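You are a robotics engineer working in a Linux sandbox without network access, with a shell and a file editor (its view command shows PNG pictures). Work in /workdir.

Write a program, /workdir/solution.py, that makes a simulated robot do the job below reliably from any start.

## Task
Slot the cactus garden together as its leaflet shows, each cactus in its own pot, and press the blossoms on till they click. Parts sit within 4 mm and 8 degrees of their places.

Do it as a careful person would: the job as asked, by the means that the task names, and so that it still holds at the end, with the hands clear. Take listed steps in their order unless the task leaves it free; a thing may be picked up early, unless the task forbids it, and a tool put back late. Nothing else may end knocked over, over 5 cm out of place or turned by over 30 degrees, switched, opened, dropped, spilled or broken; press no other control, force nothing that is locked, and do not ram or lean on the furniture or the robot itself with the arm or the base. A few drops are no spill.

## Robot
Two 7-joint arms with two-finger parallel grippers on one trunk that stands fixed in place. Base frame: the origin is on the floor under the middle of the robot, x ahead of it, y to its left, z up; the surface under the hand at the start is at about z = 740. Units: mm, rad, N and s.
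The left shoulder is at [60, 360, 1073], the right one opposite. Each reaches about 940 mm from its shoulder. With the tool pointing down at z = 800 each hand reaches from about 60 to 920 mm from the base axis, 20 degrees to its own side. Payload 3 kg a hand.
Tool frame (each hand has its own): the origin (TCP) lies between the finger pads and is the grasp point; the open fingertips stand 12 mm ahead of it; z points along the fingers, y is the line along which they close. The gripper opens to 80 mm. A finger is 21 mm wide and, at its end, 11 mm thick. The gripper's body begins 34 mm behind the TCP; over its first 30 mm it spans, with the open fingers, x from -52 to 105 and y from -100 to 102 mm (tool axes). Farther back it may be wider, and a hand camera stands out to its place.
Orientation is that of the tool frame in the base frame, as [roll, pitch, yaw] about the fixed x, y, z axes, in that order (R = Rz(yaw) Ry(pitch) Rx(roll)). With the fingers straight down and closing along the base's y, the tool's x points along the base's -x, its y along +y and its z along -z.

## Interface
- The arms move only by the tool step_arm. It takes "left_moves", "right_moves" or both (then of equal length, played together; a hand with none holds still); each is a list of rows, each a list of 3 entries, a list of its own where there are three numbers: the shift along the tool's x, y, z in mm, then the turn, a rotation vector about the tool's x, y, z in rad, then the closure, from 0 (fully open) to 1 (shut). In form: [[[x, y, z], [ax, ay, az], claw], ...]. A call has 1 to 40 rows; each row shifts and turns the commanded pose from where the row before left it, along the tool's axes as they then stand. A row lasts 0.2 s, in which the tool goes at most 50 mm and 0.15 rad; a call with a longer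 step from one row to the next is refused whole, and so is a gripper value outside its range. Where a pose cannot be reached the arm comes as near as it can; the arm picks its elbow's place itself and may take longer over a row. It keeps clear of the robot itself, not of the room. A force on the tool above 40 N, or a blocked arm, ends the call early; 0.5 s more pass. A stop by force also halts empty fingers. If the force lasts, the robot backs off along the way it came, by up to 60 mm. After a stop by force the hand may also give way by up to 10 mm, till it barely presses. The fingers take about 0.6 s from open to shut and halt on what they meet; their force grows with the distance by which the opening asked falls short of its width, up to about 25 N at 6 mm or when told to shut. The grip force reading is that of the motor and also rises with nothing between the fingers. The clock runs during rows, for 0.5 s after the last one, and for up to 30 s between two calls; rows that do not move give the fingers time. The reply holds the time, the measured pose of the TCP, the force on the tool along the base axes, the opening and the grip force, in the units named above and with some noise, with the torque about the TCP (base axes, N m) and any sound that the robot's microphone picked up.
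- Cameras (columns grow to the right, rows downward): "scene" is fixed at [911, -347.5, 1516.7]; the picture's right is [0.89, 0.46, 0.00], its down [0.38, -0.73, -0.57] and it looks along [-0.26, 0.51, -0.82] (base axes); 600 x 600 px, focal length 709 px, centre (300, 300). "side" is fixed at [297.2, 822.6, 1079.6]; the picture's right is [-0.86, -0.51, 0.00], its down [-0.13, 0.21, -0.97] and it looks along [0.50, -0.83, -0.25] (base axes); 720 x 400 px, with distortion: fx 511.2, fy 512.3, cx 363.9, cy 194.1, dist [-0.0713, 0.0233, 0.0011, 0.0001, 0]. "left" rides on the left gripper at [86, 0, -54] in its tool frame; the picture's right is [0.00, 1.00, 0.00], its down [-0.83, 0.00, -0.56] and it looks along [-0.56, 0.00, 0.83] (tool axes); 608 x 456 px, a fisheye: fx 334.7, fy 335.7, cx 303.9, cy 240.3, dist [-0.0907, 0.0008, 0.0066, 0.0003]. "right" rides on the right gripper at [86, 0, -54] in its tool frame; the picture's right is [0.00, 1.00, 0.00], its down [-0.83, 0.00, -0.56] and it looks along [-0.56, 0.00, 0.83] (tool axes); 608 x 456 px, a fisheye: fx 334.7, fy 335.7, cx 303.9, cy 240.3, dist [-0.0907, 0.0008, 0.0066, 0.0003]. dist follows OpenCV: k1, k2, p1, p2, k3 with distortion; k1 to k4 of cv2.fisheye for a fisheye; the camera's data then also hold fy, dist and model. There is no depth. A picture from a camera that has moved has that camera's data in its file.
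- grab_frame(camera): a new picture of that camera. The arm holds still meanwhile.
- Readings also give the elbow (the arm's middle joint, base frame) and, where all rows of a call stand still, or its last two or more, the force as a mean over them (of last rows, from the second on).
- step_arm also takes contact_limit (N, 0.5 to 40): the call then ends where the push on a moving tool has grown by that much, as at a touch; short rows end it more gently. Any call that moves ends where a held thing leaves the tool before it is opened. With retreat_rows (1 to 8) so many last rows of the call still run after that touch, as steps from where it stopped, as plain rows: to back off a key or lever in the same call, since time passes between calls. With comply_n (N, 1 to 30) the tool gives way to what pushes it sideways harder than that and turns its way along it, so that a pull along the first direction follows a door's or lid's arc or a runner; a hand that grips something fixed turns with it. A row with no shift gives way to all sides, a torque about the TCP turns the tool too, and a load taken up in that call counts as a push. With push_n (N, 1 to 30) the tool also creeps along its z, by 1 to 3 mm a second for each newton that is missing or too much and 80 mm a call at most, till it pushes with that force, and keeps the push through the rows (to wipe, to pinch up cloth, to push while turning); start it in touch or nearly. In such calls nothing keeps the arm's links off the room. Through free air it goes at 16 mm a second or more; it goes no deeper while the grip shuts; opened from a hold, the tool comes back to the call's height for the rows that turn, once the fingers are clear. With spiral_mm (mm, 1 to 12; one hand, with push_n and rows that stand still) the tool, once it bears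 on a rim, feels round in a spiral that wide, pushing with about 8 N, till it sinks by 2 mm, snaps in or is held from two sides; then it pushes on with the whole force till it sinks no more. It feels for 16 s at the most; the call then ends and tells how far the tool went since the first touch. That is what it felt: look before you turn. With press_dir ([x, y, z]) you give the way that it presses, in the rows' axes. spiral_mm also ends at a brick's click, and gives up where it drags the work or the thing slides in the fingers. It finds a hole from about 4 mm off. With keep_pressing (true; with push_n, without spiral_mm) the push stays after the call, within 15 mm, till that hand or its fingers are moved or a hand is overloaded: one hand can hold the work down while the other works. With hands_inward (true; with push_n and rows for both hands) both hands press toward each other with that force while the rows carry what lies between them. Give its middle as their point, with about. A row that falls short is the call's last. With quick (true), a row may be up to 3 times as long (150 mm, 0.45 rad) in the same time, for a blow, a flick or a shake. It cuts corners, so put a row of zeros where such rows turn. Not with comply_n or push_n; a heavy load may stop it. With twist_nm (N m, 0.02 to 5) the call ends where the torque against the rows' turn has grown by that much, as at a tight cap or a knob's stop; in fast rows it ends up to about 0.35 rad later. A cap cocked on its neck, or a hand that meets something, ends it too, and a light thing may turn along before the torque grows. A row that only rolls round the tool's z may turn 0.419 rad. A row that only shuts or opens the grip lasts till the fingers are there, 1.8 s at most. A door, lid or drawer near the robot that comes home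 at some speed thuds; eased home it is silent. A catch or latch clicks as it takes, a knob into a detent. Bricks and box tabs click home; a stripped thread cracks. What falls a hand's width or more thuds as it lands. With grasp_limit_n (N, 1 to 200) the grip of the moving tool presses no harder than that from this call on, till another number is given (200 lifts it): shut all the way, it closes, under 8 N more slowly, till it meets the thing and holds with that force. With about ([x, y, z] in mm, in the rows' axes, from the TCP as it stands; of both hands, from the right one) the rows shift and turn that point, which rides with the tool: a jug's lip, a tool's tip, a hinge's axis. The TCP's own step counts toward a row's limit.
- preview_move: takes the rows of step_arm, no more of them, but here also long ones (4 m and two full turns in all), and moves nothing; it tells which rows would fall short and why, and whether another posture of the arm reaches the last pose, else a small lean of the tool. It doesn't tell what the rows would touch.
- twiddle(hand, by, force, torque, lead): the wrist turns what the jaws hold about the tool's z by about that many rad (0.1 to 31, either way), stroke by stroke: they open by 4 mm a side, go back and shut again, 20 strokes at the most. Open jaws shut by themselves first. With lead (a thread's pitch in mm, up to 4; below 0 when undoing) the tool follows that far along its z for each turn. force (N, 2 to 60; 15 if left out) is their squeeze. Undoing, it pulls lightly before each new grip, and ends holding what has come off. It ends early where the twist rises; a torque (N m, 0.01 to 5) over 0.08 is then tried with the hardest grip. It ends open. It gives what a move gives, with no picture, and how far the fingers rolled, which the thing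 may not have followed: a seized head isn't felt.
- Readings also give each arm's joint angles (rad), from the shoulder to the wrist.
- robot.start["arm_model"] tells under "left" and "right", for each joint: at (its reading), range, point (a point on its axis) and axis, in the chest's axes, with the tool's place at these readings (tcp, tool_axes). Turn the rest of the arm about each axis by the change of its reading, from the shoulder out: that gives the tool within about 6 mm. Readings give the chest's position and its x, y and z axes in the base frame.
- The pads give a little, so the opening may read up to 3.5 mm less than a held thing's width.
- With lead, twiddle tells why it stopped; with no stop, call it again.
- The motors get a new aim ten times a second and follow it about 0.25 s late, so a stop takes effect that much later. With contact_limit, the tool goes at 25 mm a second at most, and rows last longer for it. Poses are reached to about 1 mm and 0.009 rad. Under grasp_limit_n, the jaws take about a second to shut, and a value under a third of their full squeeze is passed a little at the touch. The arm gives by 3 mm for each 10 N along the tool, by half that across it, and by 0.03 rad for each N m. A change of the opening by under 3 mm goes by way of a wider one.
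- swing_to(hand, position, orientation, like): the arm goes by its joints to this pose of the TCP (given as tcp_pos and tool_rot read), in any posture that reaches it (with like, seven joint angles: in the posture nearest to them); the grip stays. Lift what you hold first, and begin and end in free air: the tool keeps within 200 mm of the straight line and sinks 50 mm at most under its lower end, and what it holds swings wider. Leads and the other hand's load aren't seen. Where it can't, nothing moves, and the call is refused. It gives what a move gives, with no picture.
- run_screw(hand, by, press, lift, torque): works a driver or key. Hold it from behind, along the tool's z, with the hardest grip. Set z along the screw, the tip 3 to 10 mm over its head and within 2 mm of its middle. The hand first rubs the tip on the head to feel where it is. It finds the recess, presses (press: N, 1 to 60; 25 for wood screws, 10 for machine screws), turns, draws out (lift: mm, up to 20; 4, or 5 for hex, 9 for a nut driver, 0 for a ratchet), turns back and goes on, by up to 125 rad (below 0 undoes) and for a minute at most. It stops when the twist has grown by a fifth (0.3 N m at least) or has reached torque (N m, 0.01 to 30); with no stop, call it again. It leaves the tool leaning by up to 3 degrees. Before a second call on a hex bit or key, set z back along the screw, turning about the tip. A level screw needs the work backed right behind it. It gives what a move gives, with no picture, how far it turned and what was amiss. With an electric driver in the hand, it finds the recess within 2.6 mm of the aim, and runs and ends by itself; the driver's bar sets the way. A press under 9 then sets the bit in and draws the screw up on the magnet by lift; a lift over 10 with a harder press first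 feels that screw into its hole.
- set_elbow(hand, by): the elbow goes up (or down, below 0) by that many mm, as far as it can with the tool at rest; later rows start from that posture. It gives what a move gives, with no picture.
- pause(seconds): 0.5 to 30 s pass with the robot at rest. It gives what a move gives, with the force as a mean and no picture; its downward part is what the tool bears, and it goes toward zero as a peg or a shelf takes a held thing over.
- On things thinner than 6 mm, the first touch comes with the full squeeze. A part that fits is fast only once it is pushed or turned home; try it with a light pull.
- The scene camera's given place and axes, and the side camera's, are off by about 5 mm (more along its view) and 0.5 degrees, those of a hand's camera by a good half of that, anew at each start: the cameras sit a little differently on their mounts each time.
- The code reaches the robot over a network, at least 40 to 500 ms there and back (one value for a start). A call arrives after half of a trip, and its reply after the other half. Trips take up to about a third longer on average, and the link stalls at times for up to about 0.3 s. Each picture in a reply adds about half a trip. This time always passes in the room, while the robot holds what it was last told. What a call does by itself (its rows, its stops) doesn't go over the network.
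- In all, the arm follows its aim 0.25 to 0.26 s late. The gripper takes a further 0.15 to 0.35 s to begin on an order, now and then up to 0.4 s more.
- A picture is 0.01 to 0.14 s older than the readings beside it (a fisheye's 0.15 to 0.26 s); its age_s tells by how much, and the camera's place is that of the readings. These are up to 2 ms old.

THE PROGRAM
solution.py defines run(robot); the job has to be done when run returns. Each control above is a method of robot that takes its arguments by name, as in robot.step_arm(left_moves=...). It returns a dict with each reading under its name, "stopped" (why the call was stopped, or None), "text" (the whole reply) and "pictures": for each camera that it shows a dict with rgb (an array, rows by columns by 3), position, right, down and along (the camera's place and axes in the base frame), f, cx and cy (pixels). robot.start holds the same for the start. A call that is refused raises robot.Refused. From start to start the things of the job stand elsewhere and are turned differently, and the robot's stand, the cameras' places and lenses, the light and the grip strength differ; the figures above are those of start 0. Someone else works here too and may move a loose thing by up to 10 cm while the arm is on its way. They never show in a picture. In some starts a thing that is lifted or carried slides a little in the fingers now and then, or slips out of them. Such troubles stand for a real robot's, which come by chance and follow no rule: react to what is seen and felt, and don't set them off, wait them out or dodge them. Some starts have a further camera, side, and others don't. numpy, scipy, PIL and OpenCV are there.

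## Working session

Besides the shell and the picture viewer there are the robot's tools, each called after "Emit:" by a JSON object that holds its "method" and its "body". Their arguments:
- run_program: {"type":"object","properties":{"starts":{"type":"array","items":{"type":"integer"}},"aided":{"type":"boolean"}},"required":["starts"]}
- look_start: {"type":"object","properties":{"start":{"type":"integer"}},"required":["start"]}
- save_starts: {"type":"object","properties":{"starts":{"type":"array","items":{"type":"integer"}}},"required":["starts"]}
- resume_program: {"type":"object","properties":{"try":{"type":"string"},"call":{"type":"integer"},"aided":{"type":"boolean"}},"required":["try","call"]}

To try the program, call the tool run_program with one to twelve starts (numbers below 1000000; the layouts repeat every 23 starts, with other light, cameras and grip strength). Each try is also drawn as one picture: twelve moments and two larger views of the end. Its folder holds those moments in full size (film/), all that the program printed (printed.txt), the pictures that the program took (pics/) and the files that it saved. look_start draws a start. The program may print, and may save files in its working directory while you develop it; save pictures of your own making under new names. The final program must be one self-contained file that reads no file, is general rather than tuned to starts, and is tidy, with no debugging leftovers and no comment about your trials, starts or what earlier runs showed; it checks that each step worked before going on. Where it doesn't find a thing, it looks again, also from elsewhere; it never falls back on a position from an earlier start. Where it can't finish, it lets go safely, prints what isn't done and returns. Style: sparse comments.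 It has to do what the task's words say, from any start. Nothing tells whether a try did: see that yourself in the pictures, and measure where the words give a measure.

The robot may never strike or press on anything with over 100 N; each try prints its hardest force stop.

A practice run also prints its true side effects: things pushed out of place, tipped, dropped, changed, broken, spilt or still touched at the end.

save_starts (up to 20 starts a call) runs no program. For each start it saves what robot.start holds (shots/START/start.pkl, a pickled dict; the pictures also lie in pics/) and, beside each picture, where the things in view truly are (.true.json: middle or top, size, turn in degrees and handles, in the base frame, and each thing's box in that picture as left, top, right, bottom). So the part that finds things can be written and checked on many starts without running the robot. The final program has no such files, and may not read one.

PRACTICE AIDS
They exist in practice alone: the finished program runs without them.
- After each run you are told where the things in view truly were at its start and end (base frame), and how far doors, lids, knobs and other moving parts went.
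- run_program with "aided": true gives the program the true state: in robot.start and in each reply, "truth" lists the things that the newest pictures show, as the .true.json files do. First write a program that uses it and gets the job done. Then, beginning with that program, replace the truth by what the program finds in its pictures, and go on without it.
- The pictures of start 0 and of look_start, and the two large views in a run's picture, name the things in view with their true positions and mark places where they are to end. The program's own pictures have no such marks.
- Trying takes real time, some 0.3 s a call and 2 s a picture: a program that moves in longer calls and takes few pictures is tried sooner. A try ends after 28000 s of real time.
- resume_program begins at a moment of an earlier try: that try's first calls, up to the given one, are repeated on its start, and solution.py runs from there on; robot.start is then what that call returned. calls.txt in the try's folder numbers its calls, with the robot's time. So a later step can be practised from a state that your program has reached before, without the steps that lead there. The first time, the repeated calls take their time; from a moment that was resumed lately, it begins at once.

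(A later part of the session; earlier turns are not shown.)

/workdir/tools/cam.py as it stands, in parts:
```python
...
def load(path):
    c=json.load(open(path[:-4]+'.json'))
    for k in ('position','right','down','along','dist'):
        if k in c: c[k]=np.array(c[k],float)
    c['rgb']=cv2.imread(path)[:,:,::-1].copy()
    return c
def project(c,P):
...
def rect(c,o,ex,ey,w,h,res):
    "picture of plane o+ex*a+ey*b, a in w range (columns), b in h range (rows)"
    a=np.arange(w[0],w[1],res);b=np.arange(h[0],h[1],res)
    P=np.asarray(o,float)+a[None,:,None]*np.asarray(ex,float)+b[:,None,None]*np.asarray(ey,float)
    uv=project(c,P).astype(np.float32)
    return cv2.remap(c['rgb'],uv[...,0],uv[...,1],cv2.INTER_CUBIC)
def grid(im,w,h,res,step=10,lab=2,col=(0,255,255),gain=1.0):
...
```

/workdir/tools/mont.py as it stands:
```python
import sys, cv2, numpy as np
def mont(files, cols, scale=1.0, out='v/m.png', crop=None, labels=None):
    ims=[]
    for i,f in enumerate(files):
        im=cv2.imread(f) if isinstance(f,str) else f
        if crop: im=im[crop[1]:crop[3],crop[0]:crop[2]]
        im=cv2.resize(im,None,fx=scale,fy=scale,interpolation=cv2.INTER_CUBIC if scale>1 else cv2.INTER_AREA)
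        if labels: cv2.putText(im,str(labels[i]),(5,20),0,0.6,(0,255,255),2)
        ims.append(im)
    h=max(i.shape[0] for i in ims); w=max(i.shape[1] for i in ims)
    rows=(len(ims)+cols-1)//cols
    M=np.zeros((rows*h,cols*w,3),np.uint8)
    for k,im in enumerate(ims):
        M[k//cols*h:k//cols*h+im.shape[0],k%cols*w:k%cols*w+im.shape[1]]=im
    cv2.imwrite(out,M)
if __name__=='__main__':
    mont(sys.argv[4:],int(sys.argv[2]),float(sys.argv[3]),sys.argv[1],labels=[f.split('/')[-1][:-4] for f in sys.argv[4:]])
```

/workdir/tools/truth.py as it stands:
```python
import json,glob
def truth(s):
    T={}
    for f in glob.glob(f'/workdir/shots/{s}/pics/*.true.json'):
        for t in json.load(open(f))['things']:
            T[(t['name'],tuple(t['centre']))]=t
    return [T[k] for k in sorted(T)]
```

View /workdir/v/a.png

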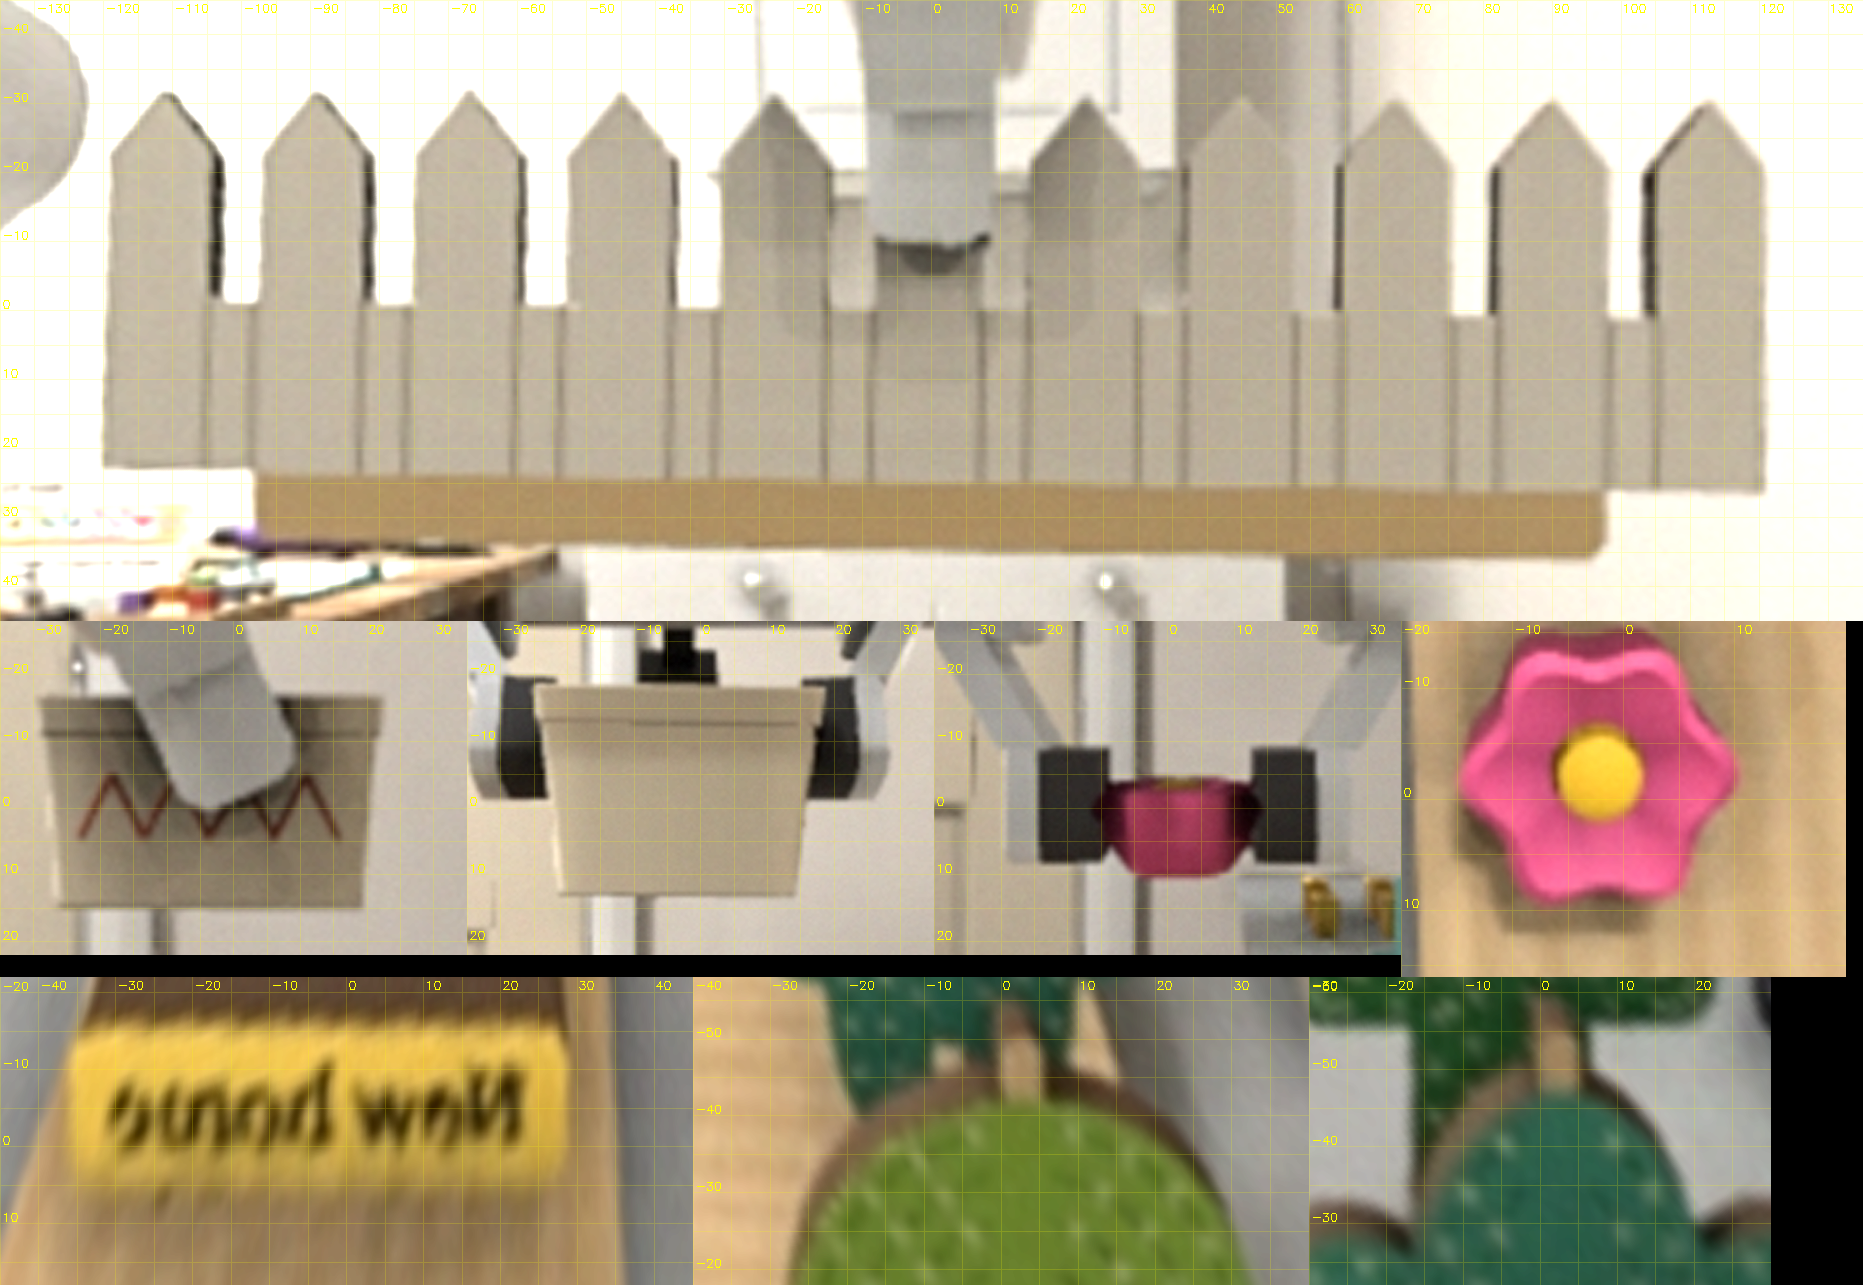

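```bash
cd /workdir; cat >> tools/cam.py <<'E'
def ray(c,uv):
    u=(uv[0]-c['cx'])/c['f']; v=(uv[1]-c['cy'])/c.get('fy',c['f'])
    if c.get('model')=='fisheye':
        d=np.hypot(u,v); k=c['dist']; th=d
        for _ in range(30):
            t2=th*th; th=d/(1+t2*(k[0]+t2*(k[1]+t2*(k[2]+t2*k[3]))))
        w=np.array([u/d*np.sin(th),v/d*np.sin(th),np.cos(th)])
    else:
        x,y=u,v
        if 'dist' in c:
            k1,k2,p1,p2,k3=c['dist']
            for _ in range(30):
                r2=x*x+y*y; g=1+r2*(k1+r2*(k2+r2*k3)); x,y=(u-2*p1*x*y-p2*(r2+2*x*x))/g,(v-p1*(r2+2*y*y)-2*p2*x*y)/g
        w=np.array([x,y,1.]);w/=np.linalg.norm(w)
    return w[0]*c['right']+w[1]*c['down']+w[2]*c['along']
def onplane(c,uv,z=None,o=None,n=None):
    d=ray(c,uv)
    if z is not None: o,n=np.array([0,0,z]),np.array([0,0,1.])
    return c['position']+d*((np.asarray(o)-c['position'])@n)/(d@n)
def tri(*obs):
    A=np.zeros((3,3));b=np.zeros(3)
    for c,uv in obs:
        d=ray(c,uv);M=np.eye(3)-np.outer(d,d);A+=M;b+=M@c['position']
    return np.linalg.solve(A,b)
E
python3 - <<'E'
import sys,glob; sys.path.insert(0,'tools')
from cam import *
from mont import mont
np.set_printoptions(precision=1,suppress=True)
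c=load('runs/003_start0/pics/003_left.png');c6=load('runs/003_start0/pics/006_left.png');s=load('shots/0/pics/000_side.png');sc=load('shots/0/pics/000_scene.png')
print(onplane(c,(122,119),741),onplane(c,(486,119),741),onplane(sc,(358,501),741))
print('top right',tri((s,(303,100)),(sc,(562,477))), tri((s,(303,100)),(c6,((998-973)/1.6,543/1.6))))
print('top left',onplane(s,(132,115),o=[0,325,0],n=np.array([0,1.,0])))
print('stand back',onplane(sc,(527,585),740),'wall',onplane(sc,(560,585),740))
ims=[]
for k in (0,5,8,10):
    w=(-200,620) if k!=10 else (-560,260);h=(480,1100) if k!=10 else (250,1050)
    ims.append(grid(rect(load(f'shots/{k}/pics/000_scene.png'),[0,0,740],[0,1,0],[1,0,0],(w[0]-150,w[1]-50),h,1.0),(w[0]-150,w[1]-50),h,1.0,step=50,gain=1.5)[:620])
mont(ims[:2],2,1,'v/a.png')
E
```

```text
[850.5 -80.4 741. ] [852.  342.6 741. ] [844.6 -79.3 741. ]
top right [ 995.6  -82.4 1003. ] [1026.8 -119.2  999.9]
top left [1021.8  325.  1004.3]
stand back [1038.4  -78.9  740. ] wall [1068.9  -63.1  740. ]
```

View /workdir/v/a.png

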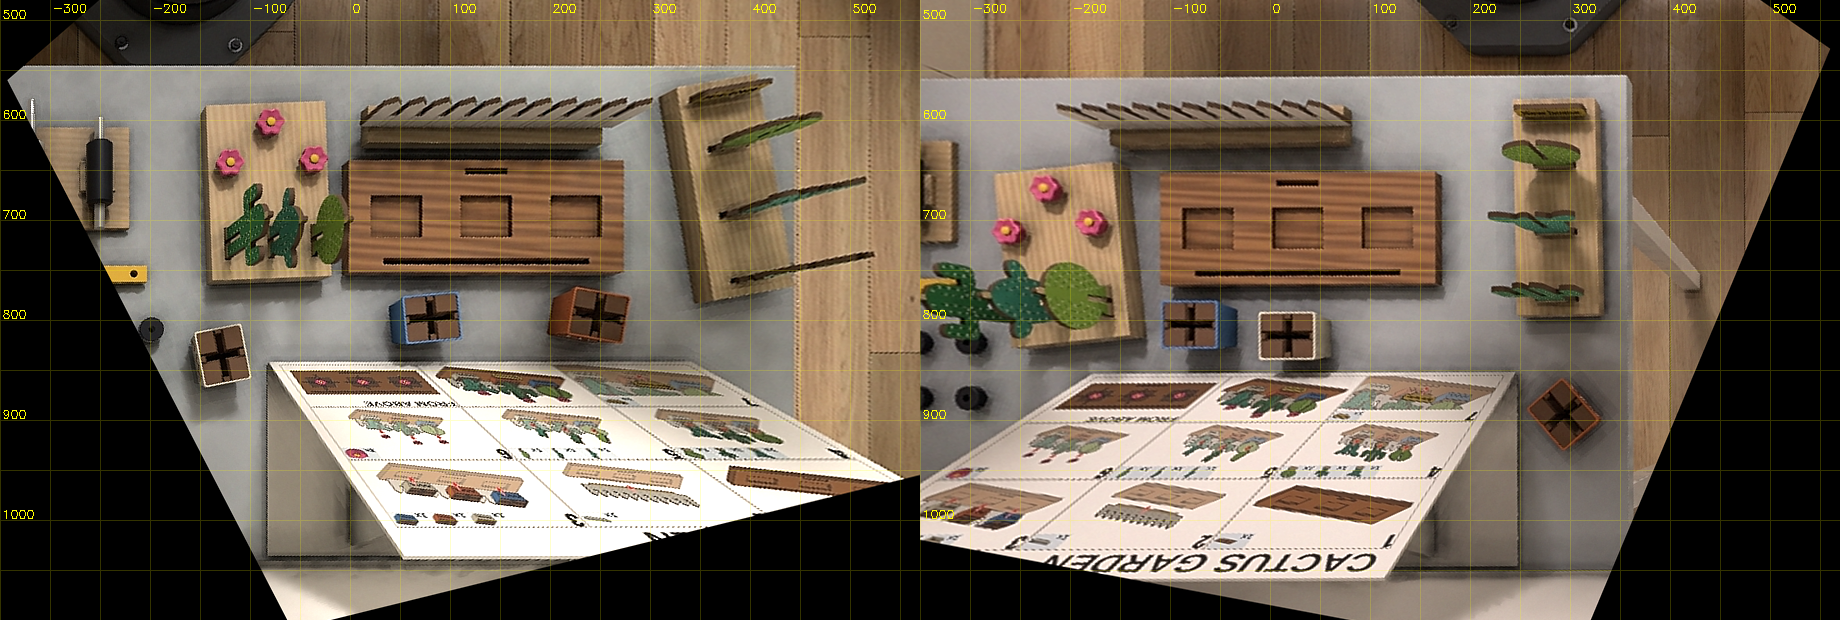

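```bash
cd /workdir; python3 - <<'E'
import sys,glob; sys.path.insert(0,'tools')
from cam import *
from mont import mont
from truth import truth
ims=[]
for k in range(23):
    b=[t for t in truth(k) if t['name']=='garden base'][0]
    if k==10: ex=np.array([0.707,0.707,0]);ey=np.array([-0.707,0.707,0]); o=np.array([*b['centre'][:2],740])+143*ex
    else: ex=np.array([1.,0,0]);ey=np.array([0,1.,0]);o=np.array([848,min((135,85,35,-15),key=lambda y:abs(y-b['centre'][1])),740])
    up=ex*0.5+np.array([0,0,0.866])
    c=load(f'shots/{k}/pics/000_scene.png')
    im=rect(c,o,-ey,-up,(-100,100),(-100,0),0.62)[:,:,::-1].astype(float)
    ims.append(np.clip(im*230/np.percentile(im,90,axis=(0,1)),0,255).astype(np.uint8))
c=load('runs/003_start0/pics/010_left.png')
up=np.array([0.5,0,0.866]); 
im=rect(c,[848,135,740],[0,-1,0],-up,(70,200),(-72,-7),0.4)[:,:,::-1]
ims.append(np.clip(im*2.,0,255).astype(np.uint8))
mont(ims,6,1,'v/a.png',labels=list(range(23))+[''])
E
```

```text
(no output)
```

View /workdir/v/a.png

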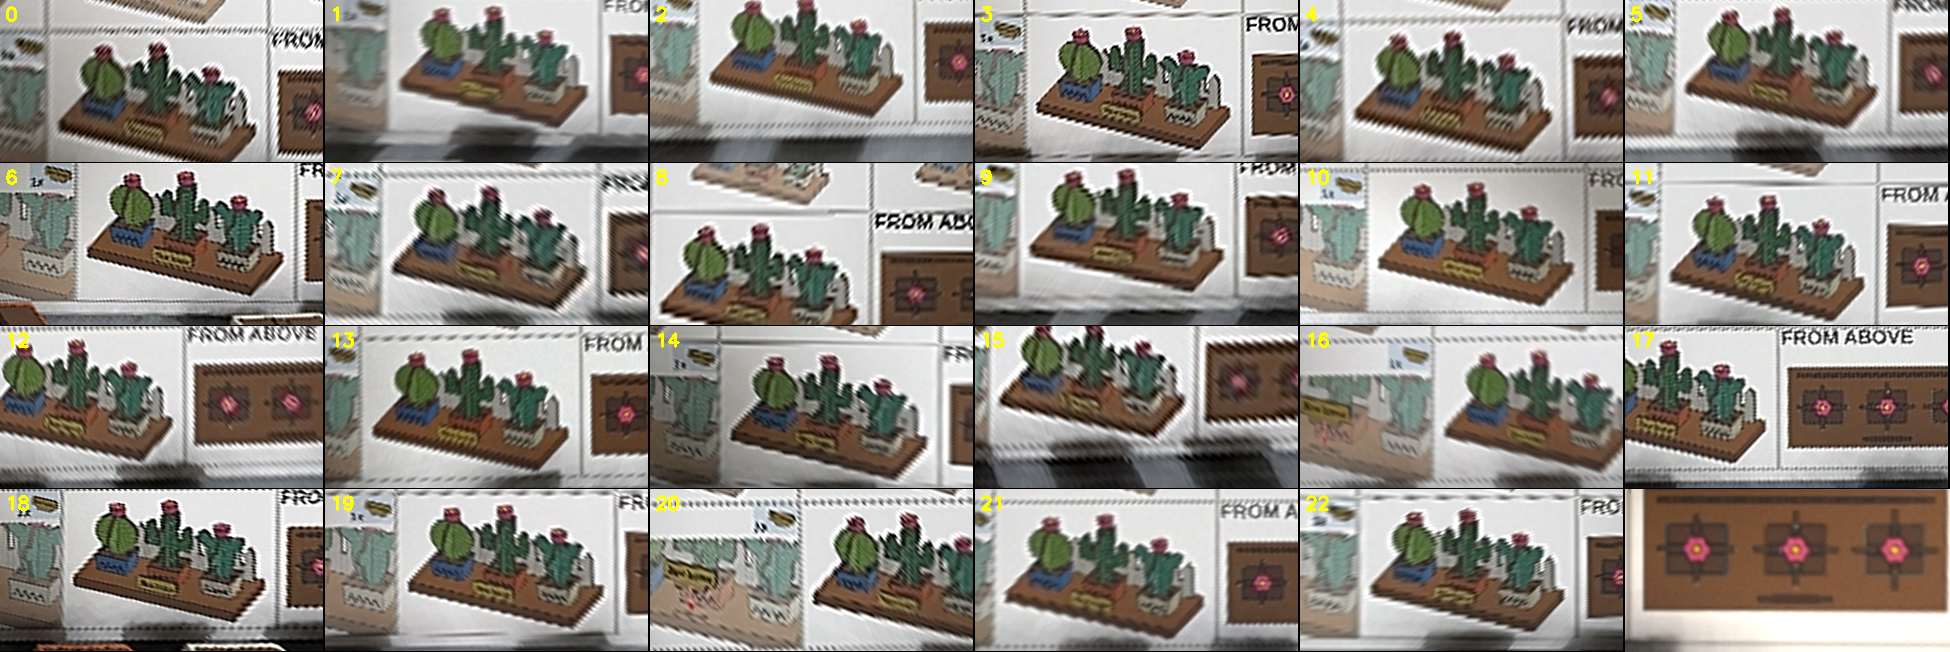

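```bash
cd /workdir; python3 - <<'E'
import sys,glob; sys.path.insert(0,'tools')
from cam import *
from mont import mont
from truth import truth
np.set_printoptions(precision=2,suppress=True,linewidth=200)
def fr(t,dy=90):
    a=np.radians(t['yaw']+dy);R=np.array([[np.cos(a),-np.sin(a),0],[np.sin(a),np.cos(a),0],[0,0,1]]);o=np.array([*t['centre'][:2],740.]);return lambda P:o+np.array(P,float)@R.T
S={}
for k in range(23):
    T={t['name']:t for t in truth(k)}
    for cam,pl,dy in (('left','broad paddle cactus half',90),('right','pegged paddle cactus half',0)):
        c=load(f'shots/{k}/pics/000_{cam}.png'); im=cv2.GaussianBlur(c['rgb'].astype(np.float32),(0,0),0.8)
        def col(P):
            uv=np.round(project(c,P)).astype(int); ok=(uv[:,0]>0)&(uv[:,0]<608)&(uv[:,1]>0)&(uv[:,1]<456); uv=uv[ok]
            return np.median(im[uv[:,1],uv[:,0]],0) if len(uv) else np.full(3,np.nan)
        B=fr(T['garden base']);K=fr(T[pl],dy)
        tab=col(B([[-145,y,0] for y in range(-100,100,20)]))
        L=np.log(im+4); ch=np.stack([L[...,0]-L[...,1],L[...,2]-L[...,1]],-1)[im.min(2)>50]
        m=np.zeros(2)
        for r in (0.25,0.15,0.1,0.07,0.05,0.05): m=ch[np.linalg.norm(ch-m,axis=1)<r].mean(0)
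        D={'table':tab,'base':col(B([[x,y,16] for x in (-30,-10,10,30) for y in (-44,44)])),
           'floor':col(B([[-330,y,0] for y in range(-100,100,20)])),
           'rack':col(K([[x,y,22] for x in ((-90,-80) if cam=='left' else (-100,-120)) for y in (-30,-25,25,30)])),
           'soil':col(fr(T['cream pot'])([[x,y,32] for x in (-12,12) for y in (-14,14)])),
           'fence':col(fr(T['picket fence'])([[-2.5,y*23,30] for y in range(-4,5)])),
           'pink':col(fr(T['pink blossom'])([[7*np.cos(a),7*np.sin(a),35] for a in range(6)]))}
        for n in ('orange','cream','blue'): D[n]=col(fr(T[n+' pot'])([[x,y,22] for x in (-22,) for y in (-14,-7,0,7,14)]))
        if cam=='left':
            for n in ('round','paddle','tall'): D[n]=col(fr(T[f'broad {n} cactus half'])([[-2.5,y,z] for y in (-9,9) for z in (70,75,80,85)]))
            D['sign']=col(fr(T['yellow sign'])([[-2.5,y,z] for y in (-29,-10,10,29) for z in (26,40)]))
        for n,v in D.items():
            l=np.log(v+4); S.setdefault(n,[]).append([l[0]-l[1]-m[0],l[2]-l[1]-m[1],v.mean()/tab.mean()])
        S.setdefault('wb',[]).append([*m,tab.mean()])
for n,v in S.items(): print('%7s'%n,*np.nanpercentile(v,[5,25,50,75,95],axis=0).T)
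mont([f'shots/{k}/pics/000_{c}.png' for k,c in ((4,'right'),(7,'left'),(10,'left'),(10,'right'),(14,'right'),(19,'left'),(20,'left'),(22,'right'))],4,0.75,'v/a.png')
E
```

```text
  table [-0.05 -0.05 -0.03 -0.03 -0.02] [0.   0.01 0.02 0.03 0.04] [1. 1. 1. 1. 1.]
   base [0.31 0.32 0.33 0.34 0.35] [-0.39 -0.39 -0.37 -0.36 -0.34] [0.55 0.59 0.62 0.65 0.69]
  floor [-0.09  0.15  0.17  0.2   0.24] [-0.3  -0.25 -0.22 -0.2   0.05] [0.   0.26 0.45 0.52 0.64]
   rack [0.12 0.13 0.15 0.17 0.17] [-0.28 -0.25 -0.25 -0.24 -0.23] [0.73 0.83 0.92 0.97 1.04]
   soil [0.03 0.19 0.24 0.25 0.27] [-0.22 -0.19 -0.18 -0.16  0.01] [0.4  0.47 0.5  0.54 0.71]
  fence [-0.01 -0.    0.02  0.02  0.04] [-0.05 -0.03 -0.02 -0.    0.  ] [0.96 1.13 1.19 1.26 1.36]
   pink [0.34 0.5  0.66 0.73 0.83] [-0.07  0.09  0.16  0.23  0.34] [0.68 0.77 0.81 0.86 0.97]
 orange [0.01 0.38 0.46 0.53 0.56] [-0.42 -0.36 -0.29 -0.22 -0.18] [0.29 0.48 0.54 0.57 0.63]
  cream [0.02 0.04 0.06 0.08 0.21] [-0.16 -0.09 -0.08 -0.06 -0.05] [0.43 0.75 0.82 0.92 1.07]
   blue [-0.36 -0.32 -0.28 -0.21  0.02] [0.05 0.25 0.31 0.34 0.37] [0.41 0.55 0.6  0.66 0.74]
  round [-0.26 -0.26 -0.25 -0.24 -0.19] [-0.77 -0.75 -0.74 -0.72 -0.69] [0.62 0.71 0.75 0.81 0.97]
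 paddle [-0.7  -0.68 -0.66 -0.63 -0.48] [-0.19 -0.15 -0.13 -0.12 -0.11] [0.51 0.56 0.64 0.71 0.84]
   tall [-0.68 -0.63 -0.61 -0.54 -0.04] [-0.48 -0.45 -0.42 -0.4  -0.28] [0.31 0.36 0.44 0.49 0.59]
   sign [0.12 0.13 0.13 0.15 0.17] [-0.67 -0.58 -0.55 -0.5  -0.37] [0.58 0.67 0.76 0.8  0.93]
     wb [-0.02  0.01  0.04  0.06  0.09] [-0.08 -0.06 -0.03 -0.02  0.02] [ 77.91  89.15  96.17 109.77 122.74]
```

View /workdir/v/a.png

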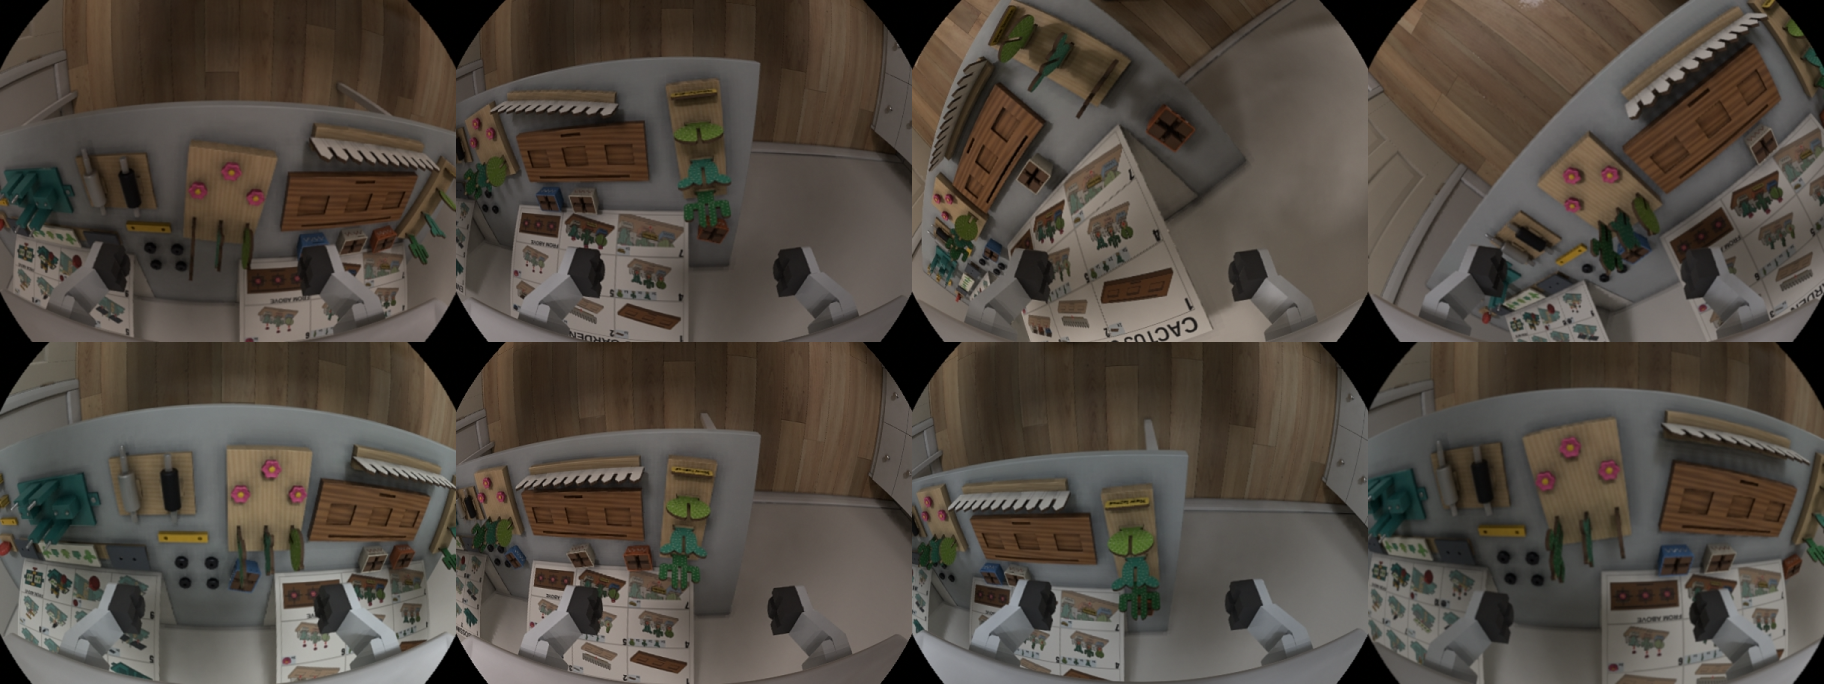

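```bash
cd /workdir; ls; ls runs; cat tools/cam.py; cat tools/truth.py; cat tools/mont.py; cat exp/lib0.py
```

```text
exp
pics
runs
shots
solution.py
start0
tools
v
003_start0
004_start0
005_start0
006_start0
007_start0
008_start0
import numpy as np, cv2, json, pickle
def load(path):
    c=json.load(open(path[:-4]+'.json'))
    for k in ('position','right','down','along','dist'):
        if k in c: c[k]=np.array(c[k],float)
    c['rgb']=cv2.imread(path)[:,:,::-1].copy()
    return c
def project(c,P):
    P=np.asarray(P,float)-c['position']
    x=P@c['right'];y=P@c['down'];z=P@c['along']
    if c.get('model')=='fisheye':
        r=np.hypot(x,y)+1e-9; th=np.arctan2(r,z); k=c['dist']; t2=th*th
        d=th*(1+t2*(k[0]+t2*(k[1]+t2*(k[2]+t2*k[3]))))/r
        u,v=x*d,y*d
    else:
        u,v=x/z,y/z
        if 'dist' in c:
            k1,k2,p1,p2,k3=c['dist']; r2=u*u+v*v; g=1+r2*(k1+r2*(k2+r2*k3))
            u,v=u*g+2*p1*u*v+p2*(r2+2*u*u), v*g+p1*(r2+2*v*v)+2*p2*u*v
    return np.stack([c['f']*u+c['cx'],c.get('fy',c['f'])*v+c['cy']],-1)
def rect(c,o,ex,ey,w,h,res):
    "picture of plane o+ex*a+ey*b, a in w range (columns), b in h range (rows)"
    a=np.arange(w[0],w[1],res);b=np.arange(h[0],h[1],res)
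    P=np.asarray(o,float)+a[None,:,None]*np.asarray(ex,float)+b[:,None,None]*np.asarray(ey,float)
    uv=project(c,P).astype(np.float32)
    return cv2.remap(c['rgb'],uv[...,0],uv[...,1],cv2.INTER_CUBIC)
def grid(im,w,h,res,step=10,lab=2,col=(0,255,255),gain=1.0):
    im=np.clip(im[:,:,::-1].astype(np.float32)*gain,0,255).astype(np.uint8).copy()
    ov=im.copy()
    for a in np.arange(np.ceil(w[0]/step)*step,w[1],step):
        x=int(round((a-w[0])/res)); cv2.line(ov,(x,0),(x,im.shape[0]),col,1)
    for b in np.arange(np.ceil(h[0]/step)*step,h[1],step):
        y=int(round((b-h[0])/res)); cv2.line(ov,(0,y),(im.shape[1],y),col,1)
    im=cv2.addWeighted(im,0.8,ov,0.2,0)
    for a in np.arange(np.ceil(w[0]/step/lab)*step*lab,w[1],step*lab):
        cv2.putText(im,'%g'%a,(int((a-w[0])/res)+2,12),0,0.4,col,1)
    for b in np.arange(np.ceil(h[0]/step/lab)*step*lab,h[1],step*lab):
        cv2.putText(im,'%g'%b,(2,int((b-h[0])/res)-2),0,0.4,col,1)
    return im
def ray(c,uv):
    u=(uv[0]-c['cx'])/c['f']; v=(uv[1]-c['cy'])/c.get('fy',c['f'])
    if c.get('model')=='fisheye':
        d=np.hypot(u,v); k=c['dist']; th=d
        for _ in range(30):
            t2=th*th; th=d/(1+t2*(k[0]+t2*(k[1]+t2*(k[2]+t2*k[3]))))
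        w=np.array([u/d*np.sin(th),v/d*np.sin(th),np.cos(th)])
    else:
        x,y=u,v
        if 'dist' in c:
            k1,k2,p1,p2,k3=c['dist']
            for _ in range(30):
                r2=x*x+y*y; g=1+r2*(k1+r2*(k2+r2*k3)); x,y=(u-2*p1*x*y-p2*(r2+2*x*x))/g,(v-p1*(r2+2*y*y)-2*p2*x*y)/g
        w=np.array([x,y,1.]);w/=np.linalg.norm(w)
    return w[0]*c['right']+w[1]*c['down']+w[2]*c['along']
def onplane(c,uv,z=None,o=None,n=None):
    d=ray(c,uv)
    if z is not None: o,n=np.array([0,0,z]),np.array([0,0,1.])
    return c['position']+d*((np.asarray(o)-c['position'])@n)/(d@n)
def tri(*obs):
    A=np.zeros((3,3));b=np.zeros(3)
    for c,uv in obs:
        d=ray(c,uv);M=np.eye(3)-np.outer(d,d);A+=M;b+=M@c['position']
    return np.linalg.solve(A,b)
import json,glob
def truth(s):
    T={}
    for f in glob.glob(f'/workdir/shots/{s}/pics/*.true.json'):
        for t in json.load(open(f))['things']:
            T[(t['name'],tuple(t['centre']))]=t
    return [T[k] for k in sorted(T)]
import sys, cv2, numpy as np
def mont(files, cols, scale=1.0, out='v/m.png', crop=None, labels=None):
    ims=[]
    for i,f in enumerate(files):
        im=cv2.imread(f) if isinstance(f,str) else f
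        if crop: im=im[crop[1]:crop[3],crop[0]:crop[2]]
        im=cv2.resize(im,None,fx=scale,fy=scale,interpolation=cv2.INTER_CUBIC if scale>1 else cv2.INTER_AREA)
        if labels: cv2.putText(im,str(labels[i]),(5,20),0,0.6,(0,255,255),2)
        ims.append(im)
    h=max(i.shape[0] for i in ims); w=max(i.shape[1] for i in ims)
    rows=(len(ims)+cols-1)//cols
    M=np.zeros((rows*h,cols*w,3),np.uint8)
    for k,im in enumerate(ims):
        M[k//cols*h:k//cols*h+im.shape[0],k%cols*w:k%cols*w+im.shape[1]]=im
    cv2.imwrite(out,M)
if __name__=='__main__':
    mont(sys.argv[4:],int(sys.argv[2]),float(sys.argv[3]),sys.argv[1],labels=[f.split('/')[-1][:-4] for f in sys.argv[4:]])
import numpy as np
from scipy.spatial.transform import Rotation as Rot
np.set_printoptions(precision=2, suppress=True, linewidth=200)
D = np.diag([-1., 1, -1])
Rx = lambda a: Rot.from_euler('x', a, degrees=True).as_matrix()
Ry = lambda a: Rot.from_euler('y', a, degrees=True).as_matrix()
Rz = lambda a: Rot.from_euler('z', a, degrees=True).as_matrix()
VERB=False
class Arm:
    def __init__(s, robot, h):
        s.robot, s.h = robot, h
        s.take(robot.start); s.cp, s.cR = s.p.copy(), s.R.copy(); s.claw = 1 - s.r[h+'_gripper_width']/80 if s.r[h+'_finger_force']<3 else 1.0
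        s.claw = float(np.clip(s.claw,0,1))
    def take(s, r):
        s.r = r
        s.p = np.array(r[s.h+'_tcp_pos']); s.R = Rot.from_euler('xyz', r[s.h+'_tool_rot']).as_matrix()
        s.f = np.array(r[s.h+'_force']); s.w = r[s.h+'_gripper_width']
    def show(s, tag=''):
        extra=[l for l in s.r['text'].split('\n') if not any(l.startswith(k) for k in ('t:','left_','right_','chest','taken','stop','left joints','right joints'))]
        print(tag, s.h, 't', s.r['t'], 'p', s.p, 'err', s.p-s.cp, 'rerr', Rot.from_matrix(s.R@s.cR.T).as_rotvec()*1000, 'f', s.f, 'tq', s.r[s.h+'_torque'], 'w', s.w, s.r[s.h+'_finger_force'], (s.r['stopped'] or '')[:70], extra, s.r[s.h+'_joint angles'] if VERB else '')
    def rows(s, p, R, step=40, n=None):
        p = np.array(p, float)
        rv = Rot.from_matrix(s.cR.T @ R).as_rotvec()
        n = n or int(max(np.linalg.norm(p-s.cp)/step, np.linalg.norm(rv)/0.13))+1
        rows = []; Rc = s.cR
        for i in range(n):
            rows.append([(Rc.T @ (p-s.cp)/n).tolist(), (rv/n).tolist(), s.claw])
            Rc = Rc @ Rot.from_rotvec(rv/n).as_matrix()
        s.cp, s.cR = p, R
        return rows
    def go(s, p, R=None, step=40, n=None, tag='go', hold=0, **kw):
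        rows = s.rows(p, s.cR if R is None else R, step, n)+[[[0,0,0],[0,0,0],s.claw]]*hold
        s.take(s.robot.step_arm(**{s.h+'_moves': rows}, **kw)); s.show(tag)
        if s.r['stopped'] or 'out of reach' in s.r['text']: s.cp, s.cR = s.p.copy(), s.R.copy()
    def rel(s, d, **kw): s.go(s.cp+np.array(d), **kw)
    def grip(s, w, **kw):
        s.claw = float(1-w/80); s.go(s.cp, tag='grip', **kw)
    def pause(s, t=0.5):
        s.take(s.robot.pause(seconds=t)); s.show('pause')
    def swing(s, p, R, **kw):
        s.cp, s.cR = np.array(p,float), R
        s.take(s.robot.swing_to(hand=s.h, position=list(map(float,p)), orientation=Rot.from_matrix(R).as_euler('xyz').tolist(), **kw)); s.show('swing')
    def pic(s, cam=None):
        import json
        r = s.robot.grab_frame(camera=cam or s.h)
        c = r['pictures'][cam or s.h]
        return c
    def cam_at(s, c, R):
        s.go(np.array(c) - R @ np.array([86, 0, -54]), R, hold=2)
        return s.pic()
def look_R(along, toolz_hint):
    "tool orientation whose camera looks along 'along'"
    a=np.array(along,float); a/=np.linalg.norm(a)
    h=np.array(toolz_hint,float); up=h-a*(h@a); up/=np.linalg.norm(up)
    z=0.8252*a+0.5649*up; x=-0.5649*a+0.8252*up
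    z/=np.linalg.norm(z); x/=np.linalg.norm(x)
    return np.column_stack([x,np.cross(z,x),z])
```

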